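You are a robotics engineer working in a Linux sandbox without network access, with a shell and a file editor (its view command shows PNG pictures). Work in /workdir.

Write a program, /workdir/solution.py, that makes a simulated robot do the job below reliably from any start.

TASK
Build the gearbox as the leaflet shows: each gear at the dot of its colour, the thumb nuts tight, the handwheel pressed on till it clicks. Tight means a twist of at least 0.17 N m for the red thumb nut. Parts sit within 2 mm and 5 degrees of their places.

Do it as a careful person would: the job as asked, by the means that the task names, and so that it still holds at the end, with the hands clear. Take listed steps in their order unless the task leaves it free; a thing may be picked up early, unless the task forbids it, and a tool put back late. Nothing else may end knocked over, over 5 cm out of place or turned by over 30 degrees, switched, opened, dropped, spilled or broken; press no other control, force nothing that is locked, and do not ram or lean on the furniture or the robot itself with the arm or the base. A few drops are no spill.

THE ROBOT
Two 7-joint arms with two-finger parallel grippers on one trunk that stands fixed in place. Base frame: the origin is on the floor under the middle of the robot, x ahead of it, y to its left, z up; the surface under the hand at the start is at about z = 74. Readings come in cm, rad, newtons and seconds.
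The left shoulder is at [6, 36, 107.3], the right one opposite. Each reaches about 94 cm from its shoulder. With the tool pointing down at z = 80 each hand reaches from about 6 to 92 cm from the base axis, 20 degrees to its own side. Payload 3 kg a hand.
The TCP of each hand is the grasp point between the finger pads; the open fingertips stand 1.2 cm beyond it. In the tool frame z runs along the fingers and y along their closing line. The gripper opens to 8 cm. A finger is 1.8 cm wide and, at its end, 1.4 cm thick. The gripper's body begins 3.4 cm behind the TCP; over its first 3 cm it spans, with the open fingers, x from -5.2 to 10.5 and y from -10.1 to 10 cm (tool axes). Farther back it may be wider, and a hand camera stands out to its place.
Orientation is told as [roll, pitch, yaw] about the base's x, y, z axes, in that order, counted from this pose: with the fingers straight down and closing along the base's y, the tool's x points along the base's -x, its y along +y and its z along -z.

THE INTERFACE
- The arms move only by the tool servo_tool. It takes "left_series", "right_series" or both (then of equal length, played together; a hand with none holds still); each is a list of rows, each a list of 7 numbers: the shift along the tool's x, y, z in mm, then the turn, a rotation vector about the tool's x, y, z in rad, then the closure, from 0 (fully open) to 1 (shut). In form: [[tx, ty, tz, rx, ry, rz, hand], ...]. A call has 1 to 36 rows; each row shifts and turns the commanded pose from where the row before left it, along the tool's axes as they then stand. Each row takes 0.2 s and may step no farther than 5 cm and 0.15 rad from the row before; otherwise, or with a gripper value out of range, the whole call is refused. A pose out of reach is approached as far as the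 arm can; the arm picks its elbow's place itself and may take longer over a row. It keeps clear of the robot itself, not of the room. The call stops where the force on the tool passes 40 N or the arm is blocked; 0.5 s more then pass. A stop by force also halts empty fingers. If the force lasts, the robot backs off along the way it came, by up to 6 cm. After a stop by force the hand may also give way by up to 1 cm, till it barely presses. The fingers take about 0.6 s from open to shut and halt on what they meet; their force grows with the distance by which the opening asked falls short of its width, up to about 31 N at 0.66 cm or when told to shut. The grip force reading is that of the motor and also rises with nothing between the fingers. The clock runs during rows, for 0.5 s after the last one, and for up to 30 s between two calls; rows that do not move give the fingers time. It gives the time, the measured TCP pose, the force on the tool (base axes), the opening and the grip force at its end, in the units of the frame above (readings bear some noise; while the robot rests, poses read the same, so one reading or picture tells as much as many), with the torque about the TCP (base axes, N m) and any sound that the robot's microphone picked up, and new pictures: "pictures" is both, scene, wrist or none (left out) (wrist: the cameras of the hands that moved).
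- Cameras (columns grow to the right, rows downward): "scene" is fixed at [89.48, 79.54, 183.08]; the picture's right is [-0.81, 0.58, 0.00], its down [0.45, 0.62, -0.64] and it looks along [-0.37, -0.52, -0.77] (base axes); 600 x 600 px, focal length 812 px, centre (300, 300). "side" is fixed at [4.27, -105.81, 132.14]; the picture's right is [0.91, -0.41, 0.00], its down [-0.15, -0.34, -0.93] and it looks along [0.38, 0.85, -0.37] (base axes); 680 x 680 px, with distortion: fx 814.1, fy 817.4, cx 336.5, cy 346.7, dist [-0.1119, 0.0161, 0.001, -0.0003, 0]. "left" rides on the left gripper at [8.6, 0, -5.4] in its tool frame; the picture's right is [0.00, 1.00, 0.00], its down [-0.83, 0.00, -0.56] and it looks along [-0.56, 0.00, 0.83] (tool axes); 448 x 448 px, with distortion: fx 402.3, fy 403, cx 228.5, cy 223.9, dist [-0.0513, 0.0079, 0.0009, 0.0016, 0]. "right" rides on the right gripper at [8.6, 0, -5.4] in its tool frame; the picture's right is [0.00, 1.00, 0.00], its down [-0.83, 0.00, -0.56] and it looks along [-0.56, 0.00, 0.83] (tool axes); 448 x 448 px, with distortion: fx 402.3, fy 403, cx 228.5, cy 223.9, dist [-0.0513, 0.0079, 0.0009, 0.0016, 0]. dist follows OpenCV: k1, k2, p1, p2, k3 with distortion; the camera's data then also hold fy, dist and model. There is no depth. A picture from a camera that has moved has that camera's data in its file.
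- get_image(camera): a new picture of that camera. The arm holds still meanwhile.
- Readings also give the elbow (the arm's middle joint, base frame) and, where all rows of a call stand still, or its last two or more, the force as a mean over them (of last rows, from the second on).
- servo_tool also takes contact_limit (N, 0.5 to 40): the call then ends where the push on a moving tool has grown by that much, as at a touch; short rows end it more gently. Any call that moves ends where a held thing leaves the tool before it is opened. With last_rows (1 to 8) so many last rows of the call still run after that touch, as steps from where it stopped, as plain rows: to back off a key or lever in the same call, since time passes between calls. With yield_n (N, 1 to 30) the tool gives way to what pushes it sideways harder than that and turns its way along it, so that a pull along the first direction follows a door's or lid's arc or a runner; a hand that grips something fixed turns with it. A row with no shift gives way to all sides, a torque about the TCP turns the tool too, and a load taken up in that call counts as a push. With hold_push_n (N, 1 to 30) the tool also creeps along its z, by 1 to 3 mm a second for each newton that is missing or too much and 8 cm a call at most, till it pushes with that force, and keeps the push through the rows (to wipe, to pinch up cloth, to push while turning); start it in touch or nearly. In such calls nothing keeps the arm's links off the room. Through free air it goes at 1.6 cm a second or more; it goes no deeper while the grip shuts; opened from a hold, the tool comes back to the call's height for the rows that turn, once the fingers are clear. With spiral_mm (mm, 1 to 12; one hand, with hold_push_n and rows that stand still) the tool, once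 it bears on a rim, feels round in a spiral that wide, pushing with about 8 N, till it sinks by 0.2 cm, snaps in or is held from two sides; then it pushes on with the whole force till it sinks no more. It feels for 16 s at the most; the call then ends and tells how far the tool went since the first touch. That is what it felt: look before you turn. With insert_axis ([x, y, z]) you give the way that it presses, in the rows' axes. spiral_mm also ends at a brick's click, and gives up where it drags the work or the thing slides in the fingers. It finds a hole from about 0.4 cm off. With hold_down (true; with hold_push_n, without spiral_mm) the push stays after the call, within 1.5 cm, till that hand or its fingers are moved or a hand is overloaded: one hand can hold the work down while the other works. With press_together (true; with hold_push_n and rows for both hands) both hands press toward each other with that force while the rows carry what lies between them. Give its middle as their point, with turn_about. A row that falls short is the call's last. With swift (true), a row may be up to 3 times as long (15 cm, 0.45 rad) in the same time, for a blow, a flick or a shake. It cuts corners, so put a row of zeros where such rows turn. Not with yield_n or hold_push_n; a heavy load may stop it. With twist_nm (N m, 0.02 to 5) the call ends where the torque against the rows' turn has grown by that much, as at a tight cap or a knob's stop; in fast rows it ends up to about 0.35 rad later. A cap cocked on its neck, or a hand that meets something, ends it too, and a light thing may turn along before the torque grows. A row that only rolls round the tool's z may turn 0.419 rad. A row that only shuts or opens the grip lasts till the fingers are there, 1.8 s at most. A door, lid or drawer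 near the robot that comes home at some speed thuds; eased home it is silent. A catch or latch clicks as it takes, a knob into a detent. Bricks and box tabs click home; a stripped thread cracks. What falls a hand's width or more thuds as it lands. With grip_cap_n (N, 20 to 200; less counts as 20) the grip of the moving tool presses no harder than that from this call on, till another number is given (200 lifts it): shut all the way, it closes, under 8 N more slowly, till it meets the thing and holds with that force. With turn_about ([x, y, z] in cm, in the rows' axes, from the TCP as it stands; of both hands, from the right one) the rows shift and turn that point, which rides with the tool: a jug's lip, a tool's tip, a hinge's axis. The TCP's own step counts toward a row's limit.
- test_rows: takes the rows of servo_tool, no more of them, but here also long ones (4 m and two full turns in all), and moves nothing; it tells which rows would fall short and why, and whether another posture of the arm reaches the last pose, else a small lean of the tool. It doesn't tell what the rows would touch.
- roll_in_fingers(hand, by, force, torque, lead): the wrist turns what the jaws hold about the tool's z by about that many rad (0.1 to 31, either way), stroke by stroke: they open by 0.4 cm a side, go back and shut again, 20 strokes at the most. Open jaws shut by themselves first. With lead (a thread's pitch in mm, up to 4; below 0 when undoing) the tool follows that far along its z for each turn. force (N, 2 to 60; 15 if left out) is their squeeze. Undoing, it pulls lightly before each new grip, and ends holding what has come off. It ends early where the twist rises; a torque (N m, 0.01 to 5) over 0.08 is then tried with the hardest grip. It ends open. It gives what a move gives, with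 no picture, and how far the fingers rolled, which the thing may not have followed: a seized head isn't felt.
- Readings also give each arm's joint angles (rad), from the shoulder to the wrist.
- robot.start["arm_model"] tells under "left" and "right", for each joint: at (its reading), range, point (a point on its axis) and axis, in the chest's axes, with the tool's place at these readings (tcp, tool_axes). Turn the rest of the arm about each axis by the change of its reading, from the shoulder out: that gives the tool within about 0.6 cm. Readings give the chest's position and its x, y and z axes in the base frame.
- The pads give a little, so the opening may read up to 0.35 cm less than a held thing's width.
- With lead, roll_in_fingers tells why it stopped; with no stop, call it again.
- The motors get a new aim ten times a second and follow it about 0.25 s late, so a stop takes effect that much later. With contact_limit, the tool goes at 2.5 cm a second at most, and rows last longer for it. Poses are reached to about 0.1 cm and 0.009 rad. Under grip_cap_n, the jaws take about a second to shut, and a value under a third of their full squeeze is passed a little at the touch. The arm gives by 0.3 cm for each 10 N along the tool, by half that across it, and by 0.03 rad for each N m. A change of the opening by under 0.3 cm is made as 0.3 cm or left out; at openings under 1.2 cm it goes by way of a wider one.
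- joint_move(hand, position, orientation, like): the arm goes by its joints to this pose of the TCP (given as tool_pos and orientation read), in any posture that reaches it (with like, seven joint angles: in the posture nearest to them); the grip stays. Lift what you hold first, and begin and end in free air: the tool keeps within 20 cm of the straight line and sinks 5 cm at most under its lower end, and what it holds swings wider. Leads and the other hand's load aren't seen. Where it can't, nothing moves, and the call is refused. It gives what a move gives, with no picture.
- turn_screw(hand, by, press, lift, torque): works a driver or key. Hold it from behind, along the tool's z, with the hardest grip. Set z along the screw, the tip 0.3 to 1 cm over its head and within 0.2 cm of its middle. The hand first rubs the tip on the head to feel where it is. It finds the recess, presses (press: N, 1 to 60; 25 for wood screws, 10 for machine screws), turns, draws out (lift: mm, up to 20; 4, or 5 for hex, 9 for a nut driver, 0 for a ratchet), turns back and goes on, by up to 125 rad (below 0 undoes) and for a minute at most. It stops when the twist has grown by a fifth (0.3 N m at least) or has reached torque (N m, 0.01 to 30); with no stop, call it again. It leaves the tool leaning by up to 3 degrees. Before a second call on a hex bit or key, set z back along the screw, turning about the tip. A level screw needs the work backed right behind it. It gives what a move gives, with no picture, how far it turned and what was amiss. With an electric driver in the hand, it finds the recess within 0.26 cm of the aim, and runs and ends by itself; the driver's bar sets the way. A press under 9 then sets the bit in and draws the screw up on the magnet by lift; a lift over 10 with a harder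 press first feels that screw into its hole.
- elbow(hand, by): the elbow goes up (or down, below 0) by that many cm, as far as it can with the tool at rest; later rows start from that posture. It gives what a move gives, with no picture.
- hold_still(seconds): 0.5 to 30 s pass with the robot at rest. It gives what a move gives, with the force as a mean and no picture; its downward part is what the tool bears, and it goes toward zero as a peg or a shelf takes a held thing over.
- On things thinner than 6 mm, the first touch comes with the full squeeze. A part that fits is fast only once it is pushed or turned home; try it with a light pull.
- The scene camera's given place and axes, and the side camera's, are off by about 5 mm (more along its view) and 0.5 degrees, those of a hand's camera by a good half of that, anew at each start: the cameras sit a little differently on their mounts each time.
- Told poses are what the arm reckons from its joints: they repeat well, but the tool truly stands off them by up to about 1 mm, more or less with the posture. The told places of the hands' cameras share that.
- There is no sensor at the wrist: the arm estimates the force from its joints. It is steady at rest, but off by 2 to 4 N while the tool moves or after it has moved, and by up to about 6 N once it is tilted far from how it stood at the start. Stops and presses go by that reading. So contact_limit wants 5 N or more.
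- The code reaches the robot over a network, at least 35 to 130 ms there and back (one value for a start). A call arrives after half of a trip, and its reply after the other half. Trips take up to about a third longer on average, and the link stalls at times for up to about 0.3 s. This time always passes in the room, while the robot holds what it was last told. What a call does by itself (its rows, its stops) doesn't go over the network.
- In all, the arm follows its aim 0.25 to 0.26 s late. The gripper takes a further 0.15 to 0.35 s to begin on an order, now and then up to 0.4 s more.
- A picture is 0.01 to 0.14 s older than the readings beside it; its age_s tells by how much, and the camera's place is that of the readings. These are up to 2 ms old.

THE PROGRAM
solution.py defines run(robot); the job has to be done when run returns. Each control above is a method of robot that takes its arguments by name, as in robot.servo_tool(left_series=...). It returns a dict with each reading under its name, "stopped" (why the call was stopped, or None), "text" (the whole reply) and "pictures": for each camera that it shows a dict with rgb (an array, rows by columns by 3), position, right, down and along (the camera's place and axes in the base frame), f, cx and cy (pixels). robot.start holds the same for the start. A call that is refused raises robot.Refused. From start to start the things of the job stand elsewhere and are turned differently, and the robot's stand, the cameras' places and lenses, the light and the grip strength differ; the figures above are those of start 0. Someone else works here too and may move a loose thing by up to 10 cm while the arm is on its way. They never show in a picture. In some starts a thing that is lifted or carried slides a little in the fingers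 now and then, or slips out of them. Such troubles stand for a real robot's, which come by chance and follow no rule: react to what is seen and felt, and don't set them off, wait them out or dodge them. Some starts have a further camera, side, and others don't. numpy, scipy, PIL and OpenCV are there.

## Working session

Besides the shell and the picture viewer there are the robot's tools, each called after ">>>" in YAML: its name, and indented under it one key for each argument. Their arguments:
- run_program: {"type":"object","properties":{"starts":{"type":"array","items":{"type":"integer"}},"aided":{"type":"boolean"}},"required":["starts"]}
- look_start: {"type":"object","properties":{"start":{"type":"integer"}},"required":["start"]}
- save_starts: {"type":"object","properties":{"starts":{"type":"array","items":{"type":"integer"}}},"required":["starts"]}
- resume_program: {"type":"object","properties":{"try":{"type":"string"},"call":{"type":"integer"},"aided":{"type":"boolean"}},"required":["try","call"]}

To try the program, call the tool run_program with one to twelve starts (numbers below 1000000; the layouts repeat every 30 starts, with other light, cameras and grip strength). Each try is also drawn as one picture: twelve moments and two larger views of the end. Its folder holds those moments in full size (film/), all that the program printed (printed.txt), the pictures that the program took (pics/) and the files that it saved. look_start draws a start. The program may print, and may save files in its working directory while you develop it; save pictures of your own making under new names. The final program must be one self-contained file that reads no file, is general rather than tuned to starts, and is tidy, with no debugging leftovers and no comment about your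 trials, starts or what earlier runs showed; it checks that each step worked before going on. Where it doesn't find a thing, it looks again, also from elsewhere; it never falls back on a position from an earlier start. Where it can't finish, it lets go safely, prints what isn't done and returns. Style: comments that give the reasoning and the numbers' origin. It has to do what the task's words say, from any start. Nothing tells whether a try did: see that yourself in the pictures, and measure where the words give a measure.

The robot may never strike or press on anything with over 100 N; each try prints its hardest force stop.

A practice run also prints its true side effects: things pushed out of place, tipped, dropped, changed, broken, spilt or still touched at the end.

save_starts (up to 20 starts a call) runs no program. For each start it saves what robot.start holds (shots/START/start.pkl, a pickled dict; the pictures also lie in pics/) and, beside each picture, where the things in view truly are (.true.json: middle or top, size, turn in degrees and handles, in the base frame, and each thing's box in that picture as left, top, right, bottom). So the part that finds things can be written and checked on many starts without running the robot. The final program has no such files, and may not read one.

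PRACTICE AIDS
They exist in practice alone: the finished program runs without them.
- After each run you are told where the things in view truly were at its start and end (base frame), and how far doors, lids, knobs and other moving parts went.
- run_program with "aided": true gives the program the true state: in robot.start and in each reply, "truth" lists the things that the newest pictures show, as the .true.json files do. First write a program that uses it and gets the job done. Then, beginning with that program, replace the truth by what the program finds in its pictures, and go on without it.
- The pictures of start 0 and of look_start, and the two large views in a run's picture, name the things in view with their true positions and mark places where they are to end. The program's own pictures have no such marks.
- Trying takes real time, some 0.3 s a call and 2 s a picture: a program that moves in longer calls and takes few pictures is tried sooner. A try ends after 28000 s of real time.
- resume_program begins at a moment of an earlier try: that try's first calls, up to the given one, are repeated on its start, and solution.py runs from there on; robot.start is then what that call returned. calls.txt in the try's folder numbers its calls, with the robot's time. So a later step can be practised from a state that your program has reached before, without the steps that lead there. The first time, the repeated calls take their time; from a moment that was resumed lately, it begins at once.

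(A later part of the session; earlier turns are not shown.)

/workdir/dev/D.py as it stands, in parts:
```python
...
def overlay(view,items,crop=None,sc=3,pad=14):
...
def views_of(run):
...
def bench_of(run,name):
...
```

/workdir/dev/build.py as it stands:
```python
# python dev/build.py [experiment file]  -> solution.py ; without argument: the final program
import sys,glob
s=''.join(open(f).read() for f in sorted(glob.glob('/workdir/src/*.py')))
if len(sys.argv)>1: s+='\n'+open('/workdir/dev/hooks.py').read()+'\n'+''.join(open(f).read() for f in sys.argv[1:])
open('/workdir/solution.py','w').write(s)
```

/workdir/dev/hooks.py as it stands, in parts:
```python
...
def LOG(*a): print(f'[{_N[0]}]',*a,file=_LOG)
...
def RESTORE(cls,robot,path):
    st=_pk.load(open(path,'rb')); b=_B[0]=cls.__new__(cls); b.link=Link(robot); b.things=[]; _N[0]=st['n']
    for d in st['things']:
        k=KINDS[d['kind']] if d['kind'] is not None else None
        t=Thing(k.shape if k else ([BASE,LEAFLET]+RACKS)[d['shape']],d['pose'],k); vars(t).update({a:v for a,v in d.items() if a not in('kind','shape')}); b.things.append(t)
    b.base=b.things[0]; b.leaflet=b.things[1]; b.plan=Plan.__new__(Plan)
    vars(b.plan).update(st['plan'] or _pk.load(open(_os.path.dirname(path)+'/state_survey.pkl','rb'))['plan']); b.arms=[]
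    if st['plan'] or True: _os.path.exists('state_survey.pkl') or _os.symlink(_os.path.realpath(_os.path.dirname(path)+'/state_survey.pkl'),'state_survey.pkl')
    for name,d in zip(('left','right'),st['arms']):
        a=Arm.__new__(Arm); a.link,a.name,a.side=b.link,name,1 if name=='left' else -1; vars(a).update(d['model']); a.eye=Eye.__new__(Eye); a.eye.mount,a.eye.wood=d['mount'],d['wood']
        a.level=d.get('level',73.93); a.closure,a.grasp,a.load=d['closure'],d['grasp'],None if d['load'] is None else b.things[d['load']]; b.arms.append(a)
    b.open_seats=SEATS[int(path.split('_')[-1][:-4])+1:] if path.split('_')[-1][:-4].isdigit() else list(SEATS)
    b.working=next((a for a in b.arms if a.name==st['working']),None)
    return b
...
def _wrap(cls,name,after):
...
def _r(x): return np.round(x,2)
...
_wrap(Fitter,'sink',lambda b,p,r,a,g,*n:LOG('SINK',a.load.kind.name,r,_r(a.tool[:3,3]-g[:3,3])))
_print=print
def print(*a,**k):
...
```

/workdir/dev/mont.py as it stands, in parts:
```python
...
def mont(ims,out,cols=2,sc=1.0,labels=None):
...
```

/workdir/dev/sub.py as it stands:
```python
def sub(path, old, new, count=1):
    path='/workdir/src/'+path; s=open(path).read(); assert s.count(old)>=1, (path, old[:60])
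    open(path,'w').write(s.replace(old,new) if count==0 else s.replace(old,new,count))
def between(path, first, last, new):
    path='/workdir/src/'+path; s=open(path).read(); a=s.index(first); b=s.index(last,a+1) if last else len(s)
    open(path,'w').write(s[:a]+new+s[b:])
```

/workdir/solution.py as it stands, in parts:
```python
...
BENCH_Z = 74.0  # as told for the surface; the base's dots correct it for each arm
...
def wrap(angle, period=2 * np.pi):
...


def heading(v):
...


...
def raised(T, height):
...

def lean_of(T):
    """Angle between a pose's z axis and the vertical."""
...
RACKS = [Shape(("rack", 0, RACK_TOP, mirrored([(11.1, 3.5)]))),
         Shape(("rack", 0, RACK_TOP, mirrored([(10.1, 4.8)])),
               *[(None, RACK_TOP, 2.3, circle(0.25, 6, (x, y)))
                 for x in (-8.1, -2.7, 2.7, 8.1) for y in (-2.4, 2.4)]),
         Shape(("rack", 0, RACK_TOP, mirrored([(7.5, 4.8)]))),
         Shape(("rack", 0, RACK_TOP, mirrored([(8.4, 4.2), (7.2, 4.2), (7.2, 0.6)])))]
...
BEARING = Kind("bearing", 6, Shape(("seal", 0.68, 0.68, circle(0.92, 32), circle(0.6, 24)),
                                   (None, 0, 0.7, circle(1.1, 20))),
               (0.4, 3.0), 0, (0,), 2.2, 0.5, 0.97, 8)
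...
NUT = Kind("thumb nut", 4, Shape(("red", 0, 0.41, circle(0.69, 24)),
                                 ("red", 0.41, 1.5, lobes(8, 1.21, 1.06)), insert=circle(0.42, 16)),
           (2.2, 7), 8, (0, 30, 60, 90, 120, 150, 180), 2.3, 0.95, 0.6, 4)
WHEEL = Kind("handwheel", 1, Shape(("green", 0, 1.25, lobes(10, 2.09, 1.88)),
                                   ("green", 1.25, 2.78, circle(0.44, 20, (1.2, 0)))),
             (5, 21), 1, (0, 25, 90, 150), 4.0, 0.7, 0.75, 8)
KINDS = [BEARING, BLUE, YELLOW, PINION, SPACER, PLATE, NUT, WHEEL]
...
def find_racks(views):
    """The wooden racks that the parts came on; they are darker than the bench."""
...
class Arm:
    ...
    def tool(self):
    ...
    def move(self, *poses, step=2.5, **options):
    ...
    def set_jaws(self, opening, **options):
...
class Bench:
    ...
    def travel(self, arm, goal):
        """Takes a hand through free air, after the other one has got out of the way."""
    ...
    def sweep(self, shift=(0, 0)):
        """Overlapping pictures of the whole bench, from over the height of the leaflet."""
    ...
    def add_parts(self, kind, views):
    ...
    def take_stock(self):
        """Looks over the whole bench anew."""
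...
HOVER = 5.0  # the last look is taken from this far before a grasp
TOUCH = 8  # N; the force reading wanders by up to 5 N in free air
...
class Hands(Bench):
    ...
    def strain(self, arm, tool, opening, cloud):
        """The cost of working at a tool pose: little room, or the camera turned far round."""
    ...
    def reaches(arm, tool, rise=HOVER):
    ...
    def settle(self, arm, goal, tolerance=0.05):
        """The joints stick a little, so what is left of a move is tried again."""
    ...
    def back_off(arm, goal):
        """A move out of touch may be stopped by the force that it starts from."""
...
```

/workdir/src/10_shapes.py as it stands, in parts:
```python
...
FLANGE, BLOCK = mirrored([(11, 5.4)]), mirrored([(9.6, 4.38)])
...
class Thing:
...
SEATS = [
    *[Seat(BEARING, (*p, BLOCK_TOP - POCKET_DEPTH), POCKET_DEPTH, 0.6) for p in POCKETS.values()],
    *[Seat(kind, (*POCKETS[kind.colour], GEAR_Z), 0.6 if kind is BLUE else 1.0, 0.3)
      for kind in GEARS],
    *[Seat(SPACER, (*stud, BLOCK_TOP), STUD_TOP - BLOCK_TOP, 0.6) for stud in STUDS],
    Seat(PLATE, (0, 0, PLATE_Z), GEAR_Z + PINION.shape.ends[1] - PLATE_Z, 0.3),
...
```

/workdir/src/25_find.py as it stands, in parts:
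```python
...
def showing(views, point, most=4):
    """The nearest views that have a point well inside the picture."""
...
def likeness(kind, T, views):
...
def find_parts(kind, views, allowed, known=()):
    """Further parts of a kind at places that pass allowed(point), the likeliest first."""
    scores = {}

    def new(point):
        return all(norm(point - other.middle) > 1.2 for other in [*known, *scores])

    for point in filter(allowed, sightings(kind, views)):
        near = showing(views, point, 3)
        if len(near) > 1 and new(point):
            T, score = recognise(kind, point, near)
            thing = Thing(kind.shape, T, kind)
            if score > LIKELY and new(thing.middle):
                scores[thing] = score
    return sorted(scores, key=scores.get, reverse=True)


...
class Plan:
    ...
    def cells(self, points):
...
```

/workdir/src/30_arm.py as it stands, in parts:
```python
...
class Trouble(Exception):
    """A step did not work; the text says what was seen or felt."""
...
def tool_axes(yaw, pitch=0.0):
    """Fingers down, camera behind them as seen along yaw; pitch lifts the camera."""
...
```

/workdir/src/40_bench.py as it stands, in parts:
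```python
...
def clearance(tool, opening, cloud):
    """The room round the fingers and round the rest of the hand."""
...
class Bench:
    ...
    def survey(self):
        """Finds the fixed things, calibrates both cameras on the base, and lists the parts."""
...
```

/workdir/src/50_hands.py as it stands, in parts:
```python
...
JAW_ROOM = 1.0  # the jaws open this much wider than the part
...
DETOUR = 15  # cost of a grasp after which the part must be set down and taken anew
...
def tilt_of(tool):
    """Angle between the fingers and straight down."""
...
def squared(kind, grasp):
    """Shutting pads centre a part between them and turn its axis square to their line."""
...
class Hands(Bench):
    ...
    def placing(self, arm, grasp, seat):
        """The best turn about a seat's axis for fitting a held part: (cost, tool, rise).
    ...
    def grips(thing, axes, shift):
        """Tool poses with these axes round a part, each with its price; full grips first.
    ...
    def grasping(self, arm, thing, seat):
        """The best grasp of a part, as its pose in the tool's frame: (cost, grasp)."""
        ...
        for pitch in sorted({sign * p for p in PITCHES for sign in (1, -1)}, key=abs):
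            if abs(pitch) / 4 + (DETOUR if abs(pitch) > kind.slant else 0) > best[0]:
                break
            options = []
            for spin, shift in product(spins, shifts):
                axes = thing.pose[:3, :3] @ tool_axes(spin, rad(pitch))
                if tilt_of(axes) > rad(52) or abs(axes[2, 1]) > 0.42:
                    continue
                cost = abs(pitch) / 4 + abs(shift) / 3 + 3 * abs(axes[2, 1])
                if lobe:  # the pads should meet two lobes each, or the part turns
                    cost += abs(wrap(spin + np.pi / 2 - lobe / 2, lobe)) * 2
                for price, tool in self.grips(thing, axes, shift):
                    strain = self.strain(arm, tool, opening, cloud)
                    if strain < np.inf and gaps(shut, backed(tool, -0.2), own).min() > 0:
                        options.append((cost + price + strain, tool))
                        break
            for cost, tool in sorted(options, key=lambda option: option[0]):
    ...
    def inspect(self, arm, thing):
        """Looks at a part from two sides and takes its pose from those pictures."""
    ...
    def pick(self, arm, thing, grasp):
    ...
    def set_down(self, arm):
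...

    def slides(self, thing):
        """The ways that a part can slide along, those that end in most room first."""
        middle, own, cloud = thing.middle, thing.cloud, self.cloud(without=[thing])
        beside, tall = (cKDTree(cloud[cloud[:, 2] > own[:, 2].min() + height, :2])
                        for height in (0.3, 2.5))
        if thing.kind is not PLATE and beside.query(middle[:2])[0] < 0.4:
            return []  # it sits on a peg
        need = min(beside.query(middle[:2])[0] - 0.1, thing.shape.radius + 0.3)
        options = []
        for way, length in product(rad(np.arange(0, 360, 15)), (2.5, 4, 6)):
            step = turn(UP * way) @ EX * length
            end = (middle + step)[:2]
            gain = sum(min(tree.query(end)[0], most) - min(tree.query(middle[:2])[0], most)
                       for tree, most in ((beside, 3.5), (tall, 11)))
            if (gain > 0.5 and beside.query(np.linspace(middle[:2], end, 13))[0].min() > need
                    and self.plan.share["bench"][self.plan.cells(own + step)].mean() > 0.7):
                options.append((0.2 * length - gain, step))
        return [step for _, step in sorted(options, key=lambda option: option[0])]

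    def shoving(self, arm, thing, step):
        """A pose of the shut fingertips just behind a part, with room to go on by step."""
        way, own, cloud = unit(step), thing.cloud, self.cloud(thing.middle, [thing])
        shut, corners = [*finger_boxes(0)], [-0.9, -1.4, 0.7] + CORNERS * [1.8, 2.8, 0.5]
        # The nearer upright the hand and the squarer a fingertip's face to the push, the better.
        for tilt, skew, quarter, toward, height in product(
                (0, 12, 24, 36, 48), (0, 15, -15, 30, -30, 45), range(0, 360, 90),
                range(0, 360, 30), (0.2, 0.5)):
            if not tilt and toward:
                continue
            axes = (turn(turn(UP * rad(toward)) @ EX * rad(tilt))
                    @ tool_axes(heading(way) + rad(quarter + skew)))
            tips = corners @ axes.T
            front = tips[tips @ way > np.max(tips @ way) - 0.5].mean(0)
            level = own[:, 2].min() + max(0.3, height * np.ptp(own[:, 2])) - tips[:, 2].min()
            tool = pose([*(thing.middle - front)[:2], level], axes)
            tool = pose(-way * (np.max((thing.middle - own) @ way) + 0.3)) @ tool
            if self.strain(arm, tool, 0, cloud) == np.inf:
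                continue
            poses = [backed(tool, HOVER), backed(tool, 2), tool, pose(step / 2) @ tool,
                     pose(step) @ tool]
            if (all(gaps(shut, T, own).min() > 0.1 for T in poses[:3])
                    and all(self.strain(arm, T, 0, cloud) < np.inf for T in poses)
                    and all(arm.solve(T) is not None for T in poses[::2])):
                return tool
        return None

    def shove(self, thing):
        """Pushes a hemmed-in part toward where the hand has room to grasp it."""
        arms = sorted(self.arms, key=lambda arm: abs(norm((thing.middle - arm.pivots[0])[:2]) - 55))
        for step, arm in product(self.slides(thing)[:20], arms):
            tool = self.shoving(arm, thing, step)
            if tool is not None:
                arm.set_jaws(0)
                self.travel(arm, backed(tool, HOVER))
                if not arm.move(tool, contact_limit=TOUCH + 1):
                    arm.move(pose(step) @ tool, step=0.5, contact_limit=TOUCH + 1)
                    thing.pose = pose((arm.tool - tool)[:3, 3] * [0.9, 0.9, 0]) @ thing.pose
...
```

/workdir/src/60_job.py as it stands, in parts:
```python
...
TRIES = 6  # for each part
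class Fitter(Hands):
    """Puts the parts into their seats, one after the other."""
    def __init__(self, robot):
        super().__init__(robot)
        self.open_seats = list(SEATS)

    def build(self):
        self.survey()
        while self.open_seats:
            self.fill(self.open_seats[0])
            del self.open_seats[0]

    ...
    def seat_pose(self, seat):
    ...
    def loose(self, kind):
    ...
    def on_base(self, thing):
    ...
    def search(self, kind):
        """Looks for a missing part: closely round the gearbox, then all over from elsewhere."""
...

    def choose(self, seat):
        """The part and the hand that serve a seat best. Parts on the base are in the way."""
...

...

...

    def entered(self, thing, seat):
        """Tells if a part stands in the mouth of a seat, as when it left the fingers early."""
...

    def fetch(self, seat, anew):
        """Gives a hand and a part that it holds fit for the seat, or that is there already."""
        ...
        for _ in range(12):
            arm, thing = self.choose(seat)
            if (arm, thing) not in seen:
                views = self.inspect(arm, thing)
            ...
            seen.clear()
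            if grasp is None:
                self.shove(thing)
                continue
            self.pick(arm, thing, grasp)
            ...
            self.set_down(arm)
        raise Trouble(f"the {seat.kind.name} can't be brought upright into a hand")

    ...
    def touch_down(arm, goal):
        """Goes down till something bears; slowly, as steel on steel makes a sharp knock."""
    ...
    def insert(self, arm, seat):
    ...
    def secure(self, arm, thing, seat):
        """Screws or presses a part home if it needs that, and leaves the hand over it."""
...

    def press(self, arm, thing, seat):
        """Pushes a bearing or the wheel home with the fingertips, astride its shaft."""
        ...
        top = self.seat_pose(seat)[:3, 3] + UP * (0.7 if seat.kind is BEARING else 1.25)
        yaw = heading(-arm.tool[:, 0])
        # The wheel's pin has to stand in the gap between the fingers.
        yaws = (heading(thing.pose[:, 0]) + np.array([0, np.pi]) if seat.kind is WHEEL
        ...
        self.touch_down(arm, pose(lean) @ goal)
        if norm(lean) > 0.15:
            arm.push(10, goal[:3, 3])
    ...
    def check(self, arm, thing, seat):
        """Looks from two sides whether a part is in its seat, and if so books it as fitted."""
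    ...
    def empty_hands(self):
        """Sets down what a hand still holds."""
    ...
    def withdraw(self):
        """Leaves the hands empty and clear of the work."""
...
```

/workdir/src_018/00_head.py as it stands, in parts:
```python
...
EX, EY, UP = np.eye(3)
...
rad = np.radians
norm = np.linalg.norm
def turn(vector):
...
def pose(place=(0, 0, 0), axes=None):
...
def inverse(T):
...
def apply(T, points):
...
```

```bash
cd /workdir && python - <<'E'
exec(open('dev/sub.py').read())
between('50_hands.py','    def slides','    def shoving','''    def slides(self, thing):
        """The ways that a part can slide along, those that end in most room first."""
        middle, own, cloud = thing.middle, thing.cloud, self.cloud(thing.middle, [thing])
        beside = cKDTree(cloud[cloud[:, 2] > own[:, 2].min() + 0.3, :2])
        need = min(beside.query(middle[:2])[0] - 0.1, thing.shape.radius + 0.3)
        if need < 0.3:
            return []  # it sits on a peg

        def room(step):  # for an upright hand, turned the best way
            return max(min(1.5, *clearance(pose(middle + step + UP, tool_axes(yaw)),
                                           thing.kind.width + JAW_ROOM, cloud))
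                       for yaw in rad(np.arange(0, 360, 15)))

        steps = [turn(UP * way) @ EX * length
                 for way, length in product(rad(np.arange(0, 360, 15)), (2.5, 4, 6, 9))]
        return sorted((step for step in steps
                       if beside.query(np.linspace(middle, middle + step, 19)[:, :2])[0].min() > need
                       and self.plan.share["bench"][self.plan.cells(own + step)].mean() > 0.7),
                      key=lambda step: 0.1 * norm(step) - room(step))

''')
sub('50_hands.py','self.slides(thing)[:20]','self.slides(thing)[:12]')
sub('60_job.py','''        self.survey()
''','''        self.survey()
        self.make_room()
''')
between('60_job.py','    def choose','    def entered','''    def choose(self, seat, parts=None):
        """The part and the hand that serve a seat best. Parts on the base are in the way."""
        if not self.loose(seat.kind):
            self.search(seat.kind)
        foot = self.seat_pose(seat)[:3, 3]
        parts = parts or self.loose(seat.kind)
        parts = [part for part in parts if self.on_base(part)] or parts

        def guess(pair):  # a cheap first order: how far the arm is stretched or folded
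            return (pair[0] is not self.working) * 8 + sum(
                abs(norm((point - pair[0].pivots[0])[:2]) - 52) for point in (pair[1].middle, foot))

        best = (np.inf, *min(product(self.arms, parts), key=guess))
        for arm, part in sorted(product(self.arms, parts), key=guess):
            best = min(best, (self.grasping(arm, part, seat)[0], arm, part), key=lambda b: b[0])
            if best[0] < 6:
                break
        return best

    def hemmed_in(self, thing):
        """Tells if the gearbox will have grown into the way by the time a part is wanted."""
        beyond = np.abs(apply(inverse(self.base.pose), thing.middle)[:2]) - FLANGE.max(0)
        if norm(np.maximum(beyond, 0)) > 9:  # the palm's half length, less the flange's rim
            return False
        last = max(n for n, seat in enumerate(SEATS) if seat.kind is thing.kind)
        things = self.things
        self.things = things + [Thing(seat.kind.shape, self.seat_pose(seat)) for seat in SEATS[:last]]
        cost = self.choose(SEATS[last], [thing])[0]
        self.things = things
        return cost > DETOUR + 8

    def make_room(self):
        """Moves parts into the open while the hand can still get at them."""
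        for _ in range(8):
            thing = next((t for t in self.things if t.kind and self.hemmed_in(t)), None)
            if thing is None:
                return
            seat = next(seat for seat in SEATS if seat.kind is thing.kind)
            try:
                arm = self.choose(seat, [thing])[1]
                self.inspect(arm, thing)
                if self.hemmed_in(thing) and self.take(arm, thing, self.grasping(arm, thing, seat)[1]):
                    self.set_down(arm)
            except Trouble as trouble:
                self.recover(trouble)

    def take(self, arm, thing, grasp):
        """Picks a part up. Without a grasp it only pushes it along, and gives False."""
        if grasp is None:
            self.shove(thing)
        else:
            self.pick(arm, thing, grasp)
        return grasp is not None

''')
sub('60_job.py','''            arm, thing = self.choose(seat)
''','''            _, arm, thing = self.choose(seat)
''')
between('60_job.py','''            if grasp is None:
                self.shove(thing)
                continue''','''        raise Trouble(f"the {seat.kind.name} can't be brought''','''            if self.take(arm, thing, grasp):
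                if self.placing(arm, arm.grasp, seat)[1] is not None:
                    return arm, thing
                self.set_down(arm)
''')
E
grep -n "def fill" -B8 -A22 src/60_job.py
```

```text
17-
18-    def build(self):
19-        self.survey()
20-        self.make_room()
21-        while self.open_seats:
22-            self.fill(self.open_seats[0])
23-            del self.open_seats[0]
24-
25:    def fill(self, seat):
26-        self.link.clicked = False
27-        for attempt in range(TRIES):
28-            try:
29-                if attempt:
30-                    self.empty_hands()
31-                    self.take_stock()
32-                # A bearing that won't be pressed into the base lies on the rim: it is lifted off.
33-                arm, thing = self.fetch(seat, anew=seat in SEATS[:3] and attempt % 3 == 2)
34-                if arm.load:
35-                    self.insert(arm, seat)
36-                self.secure(arm, thing, seat)
37-                self.check(arm, thing, seat)
38-                return
39-            except Trouble as trouble:
40-                print(f"Trying again: {trouble}.")
41-        raise Trouble(f"the {seat.kind.name} did not go in")
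42-
43-    def seat_pose(self, seat):
44-        return self.base.pose @ pose(seat.place)
45-
46-    # ------------------------------------------------------------ getting a part
47-
```

```bash
cd /workdir && python - <<'E'
exec(open('dev/sub.py').read())
between('60_job.py','    def fill','    def seat_pose','''    @contextmanager
    def trying(self):
        """Reports trouble in a step. The next one then starts from a new look at the bench."""
        try:
            if self.upset:
                self.empty_hands()
                self.take_stock()
                self.upset = False
        except Trouble as trouble:
            print(f"While taking stock: {trouble}.")
        try:
            yield
        except Trouble as trouble:
            print(f"Trying again: {trouble}.")
            self.upset = True

    def fill(self, seat):
        self.link.clicked = False
        for attempt in range(TRIES):
            with self.trying():
                # A bearing that won't be pressed into the base lies on the rim: it is lifted off.
                arm, thing = self.fetch(seat, anew=seat in SEATS[:3] and attempt % 3 == 2)
                if arm.load:
                    self.insert(arm, seat)
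                self.secure(arm, thing, seat)
                self.check(arm, thing, seat)
                return
        raise Trouble(f"the {seat.kind.name} did not go in")

''')
# a plain helper is clearer than a context manager, and a failed recovery must skip the step
between('60_job.py','    @contextmanager','    def seat_pose','''    def attempt(self, step, *arguments):
        """Gives a step's result, or False after trouble. The next step then takes stock first."""
        try:
            if self.upset:
                self.empty_hands()
                self.take_stock()
            self.upset = False
            return step(*arguments)
        except Trouble as trouble:
            print(f"Trying again: {trouble}.")
            self.upset = True
            return False

    def fill(self, seat):
        self.link.clicked = False
        # A bearing that won't be pressed into the base lies on the rim: it is lifted off anew.
        if not any(self.attempt(self.fit_part, seat, seat in SEATS[:3] and count % 3 == 2)
                   for count in range(TRIES)):
            raise Trouble(f"the {seat.kind.name} did not go in")

    def fit_part(self, seat, anew):
        arm, thing = self.fetch(seat, anew)
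        if arm.load:
            self.insert(arm, seat)
        self.secure(arm, thing, seat)
        self.check(arm, thing, seat)
        return True

''')
between('60_job.py','    def make_room','    def take(','''    def make_room(self):
        """Moves a part into the open while it can be got at. Gives True if none needs that."""
        thing = next((t for t in self.things if t.kind and self.hemmed_in(t)), None)
        if thing is not None:
            seat = next(seat for seat in SEATS if seat.kind is thing.kind)
            arm = self.choose(seat, [thing])[1]
            self.inspect(arm, thing)
            if self.hemmed_in(thing) and self.take(arm, thing, self.grasping(arm, thing, seat)[1]):
                self.set_down(arm)
        return thing is None

''')
sub('60_job.py','return cost > DETOUR + 8','return cost > DETOUR')
sub('60_job.py','''        self.make_room()
''','''        for _ in range(TRIES):
            if self.attempt(self.make_room):
                break
''')
sub('60_job.py','self.open_seats = list(SEATS)','self.open_seats, self.upset = list(SEATS), False')
s=open('dev/hooks.py').read()
s=s.replace("b.open_seats=SEATS","b.upset=False; b.open_seats=SEATS")
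s=s.replace("_print=print","""_wrap(Fitter,'shove',lambda b,p,r,t:LOG('SHOVED',t.kind.name,_r(t.middle)))
_wrap(Fitter,'hemmed_in',lambda b,p,r,t:r and LOG('HEMMED',t.kind.name,_r(t.middle),'lean %.0f'%np.degrees(lean_of(t.pose))))
_print=print""")
open('dev/hooks.py','w').write(s)
E
cat > dev/x7.py <<'E'
def run(robot):
    f=Fitter(robot); f.survey()
    for _ in range(TRIES):
        if f.attempt(f.make_room): break
    LOG('ROOMY'); real=f.loose
    for kind in KINDS:
        seat=next(s for s in SEATS if s.kind is kind); done=[]
        def step():
            f.loose=real
            if len(real(kind))<kind.count: f.add_parts(kind,f.sweep((8,9))); LOG('MISSING',kind.name,len(real(kind)))
            t=next((t for t in real(kind) if all(norm(t.middle-d)>1.5 for d in done)),None)
            if t is None: return True
            cost,arm,_=f.choose(seat,[t])
            if kind in (NUT,WHEEL) or lean_of(t.pose)>0.5 or cost>10: f.inspect(arm,t); cost,arm,_=f.choose(seat,[t])
            if cost>8: LOG('COST',kind.name,_r(t.middle),'lean %.0f'%np.degrees(lean_of(t.pose)),arm.name,round(cost,1))
            if cost>DETOUR or lean_of(t.pose)>0.5:
                f.loose=lambda k:[t]
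                try: arm,_=f.fetch(seat,False)
                finally: f.loose=real
                LOG('FETCHED',kind.name); f.set_down(arm)
            done.append(t.middle)
        for _ in range(kind.count+5):
            if f.attempt(step): break
    f.withdraw(); LOG('END')
E
python dev/build.py dev/x7.py && python -c "import ast;ast.parse(open('solution.py').read())" && cat > dev/t.py <<'E'
exec(open('dev/D.py').read())
for run in ('018_start0','018_start5','018_start9','018_start13'):
    A=views_of(run); b=bench_of(run,'survey'); V=[v for v in A if 'sweep' in v.tag][:18]
    for v in V: v.eye=b.arms[v.hand=='right'].eye
    b.things=[t for t in b.things if t.shape not in RACKS]+list(find_racks(V))
    t0=time.time(); H=[t for t in b.things if t.kind and b.hemmed_in(t)]; print(run,[(t.kind.name,t.middle) for t in H],'%.1f'%(time.time()-t0))
    for t in H: t0=time.time(); print([s[:2].round(1).tolist() for s in b.slides(t)[:6]],'%.1f'%(time.time()-t0))
E
python dev/t.py
```

```text
018_start0 [('thumb nut', array([66.811, -8.767, 74.698])), ('handwheel', array([50.265, -0.735, 75.033]))] 76.5
[[1.3, -2.2], [2.0, -3.5], [1.0, -3.9], [2.4, -0.6], [0.6, -2.4], [1.6, -5.8]] 1.4
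[[2.5, 0.0], [2.4, 0.6], [2.2, 1.2], [1.8, 1.8], [1.3, 2.2], [0.6, 2.4]] 1.8
018_start5 [] 8.0
018_start9 [] 2.2
018_start13 [] 2.7
```

```bash
cd /workdir && python - <<'E'
exec(open('dev/sub.py').read())
sub('50_hands.py','''                cost = abs(pitch) / 4 + abs(shift) / 3''','''                if min(clearance(next(self.grips(thing, axes, shift))[1], opening, cloud)) < -0.7:
                    continue  # more than the other grips could make up for
                cost = abs(pitch) / 4 + abs(shift) / 3''')
E
cat > dev/t.py <<'E'
exec(open('dev/D.py').read())
for run in ('018_start0',):
    A=views_of(run); b=bench_of(run,'survey'); V=[v for v in A if 'sweep' in v.tag][:18]
    for v in V: v.eye=b.arms[v.hand=='right'].eye
    b.things=[t for t in b.things if t.shape not in RACKS]+list(find_racks(V))
    t=b.loose(WHEEL)[0]; print(np.degrees(lean_of(t.pose)),[b.grasping(a,t,SEATS[18])[0] for a in b.arms])
    t0=time.time(); H=[t for t in b.things if t.kind and b.hemmed_in(t)]; print(run,[(t.kind.name,t.middle) for t in H],'%.1f'%(time.time()-t0))
    t=b.loose(WHEEL)[0]; b.things+=[Thing(s.kind.shape,b.seat_pose(s)) for s in SEATS[:18]]
    for a in b.arms:
        c,g=b.grasping(a,t,SEATS[18]); print(c,np.degrees(tilt_of(g)),b.placing(a,squared(WHEEL,g),SEATS[18])[0])
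E
python dev/t.py
```

```text
0.0 [inf, inf]
018_start0 [('thumb nut', array([66.811, -8.767, 74.698])), ('handwheel', array([50.265, -0.735, 75.033]))] 29.3Traceback (most recent call last):
  File "/workdir/dev/t.py", line 10, in <module>
    c,g=b.grasping(a,t,SEATS[18]); print(c,np.degrees(tilt_of(g)),b.placing(a,squared(WHEEL,g),SEATS[18])[0])
                                                      ~~~~~~~^^^
  File "src/50_hands.py", line 14, in tilt_of
    return np.pi - lean_of(tool)
                   ~~~~~~~^^^^^^
  File "src/00_head.py", line 84, in lean_of
    return np.arccos(np.clip(T[2, 2], -1, 1))
                             ~^^^^^^
TypeError: 'NoneType' object is not subscriptable
```

```bash
cd /workdir && cat > dev/t.py <<'E'
exec(open('dev/D.py').read())
run='018_start0'
A=views_of(run); b=bench_of(run,'survey'); V=[v for v in A if 'sweep' in v.tag][:18]
for v in V: v.eye=b.arms[v.hand=='right'].eye
t=b.loose(WHEEL)[0]; W=showing(V,t.middle,3); print(t.pose[:3,3],likeness(WHEEL,t.pose,W),[ (x.kind.name,round(x.cloud[:,2].min(),2)) for x in b.things if x.kind])
mont([overlay(v,[(WHEEL.shape,t.pose)],sc=300) for v in W],'v/a.png',3,1.0,['']*3)
E
python dev/t.py
```

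```text
[50.265 -0.735 73.643] 0.9250899202396119 [('bearing', np.float64(75.79)), ('bearing', np.float64(75.88)), ('bearing', np.float64(75.77)), ('bearing', np.float64(75.79)), ('bearing', np.float64(75.92)), ('bearing', np.float64(75.8)), ('blue gear', np.float64(73.9)), ('yellow gear', np.float64(73.78)), ('orange pinion', np.float64(73.81)), ('spacer', np.float64(74.02)), ('spacer', np.float64(75.22)), ('spacer', np.float64(73.97)), ('spacer', np.float64(73.92)), ('top plate', np.float64(73.86)), ('thumb nut', np.float64(75.29)), ('thumb nut', np.float64(75.32)), ('thumb nut', np.float64(73.96)), ('thumb nut', np.float64(73.95)), ('handwheel', np.float64(73.64))]
```

View /workdir/v/a.png

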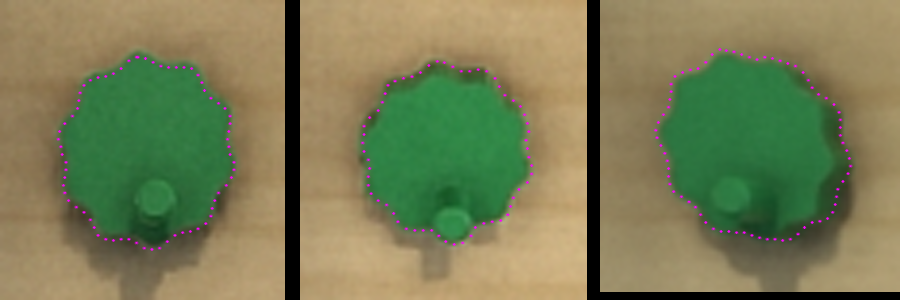

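```bash
cd /workdir && python - <<'E'
exec(open('dev/sub.py').read())
sub('25_find.py','''            thing = Thing(kind.shape, T, kind)
''','''            sunk = BENCH_Z - apply(T, kind.shape.cloud)[:, 2].min()  # far views tell height poorly
            thing = Thing(kind.shape, raised(T, max(sunk, 0)), kind)
''')
sub('60_job.py','''    def press(self, arm, thing, seat):''','''    def press(self, arm, thing, seat, turned=False):''')
between('60_job.py','''        yaw = heading(-arm.tool[:, 0])
        # The wheel's pin''','''        if norm(lean) > 0.15:''','''        yaw, gap = heading(-arm.tool[:, 0]), 1.2 if seat.kind is BEARING else 2.7
        # The wheel's pin has to stand in the gap between the fingers.
        yaws = (heading(thing.pose[:, 0]) + rad(90 * turned + np.r_[-15:16:15, 165:196:15])
                if seat.kind is WHEEL else yaw + rad(np.arange(0, 360, 15)))
        cloud = self.cloud(top, [thing])
        cloud = cloud[norm((cloud - top)[:, :2], axis=1) > 0.7]
        goals = [pose(top + UP * 1.2, tool_axes(way)) for way in yaws]
        goal = min(goals, key=lambda T: abs(wrap(heading(-T[:, 0]) - yaw)) + (
            self.strain(arm, raised(T, 0.3), gap, cloud) if self.reaches(arm, T) else np.inf))
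        arm.set_jaws(gap)
        if abs(wrap(heading(-goal[:, 0]) - yaw)) > 0.3 or norm((arm.tool - goal)[:2, 3]) > 2:
            self.travel(arm, raised(goal, HOVER))
        over = pose(lean) @ raised(goal, seat.entry + (0.4 if seat.kind is BEARING else 1.5))
        arm.move(over, contact_limit=TOUCH + 2)
        self.settle(arm, over)
        self.touch_down(arm, pose(lean) @ goal)
        if seat.kind is WHEEL and arm.tool[2, 3] - goal[2, 3] > 1.25 and not turned:
            self.back_off(arm, raised(goal, HOVER + 2))  # a finger has met the pin after all
            return self.press(arm, thing, seat, turned=True)
''')
E
python dev/build.py dev/x7.py && python -c "import ast;ast.parse(open('solution.py').read())"
```

```text
(no output)
```

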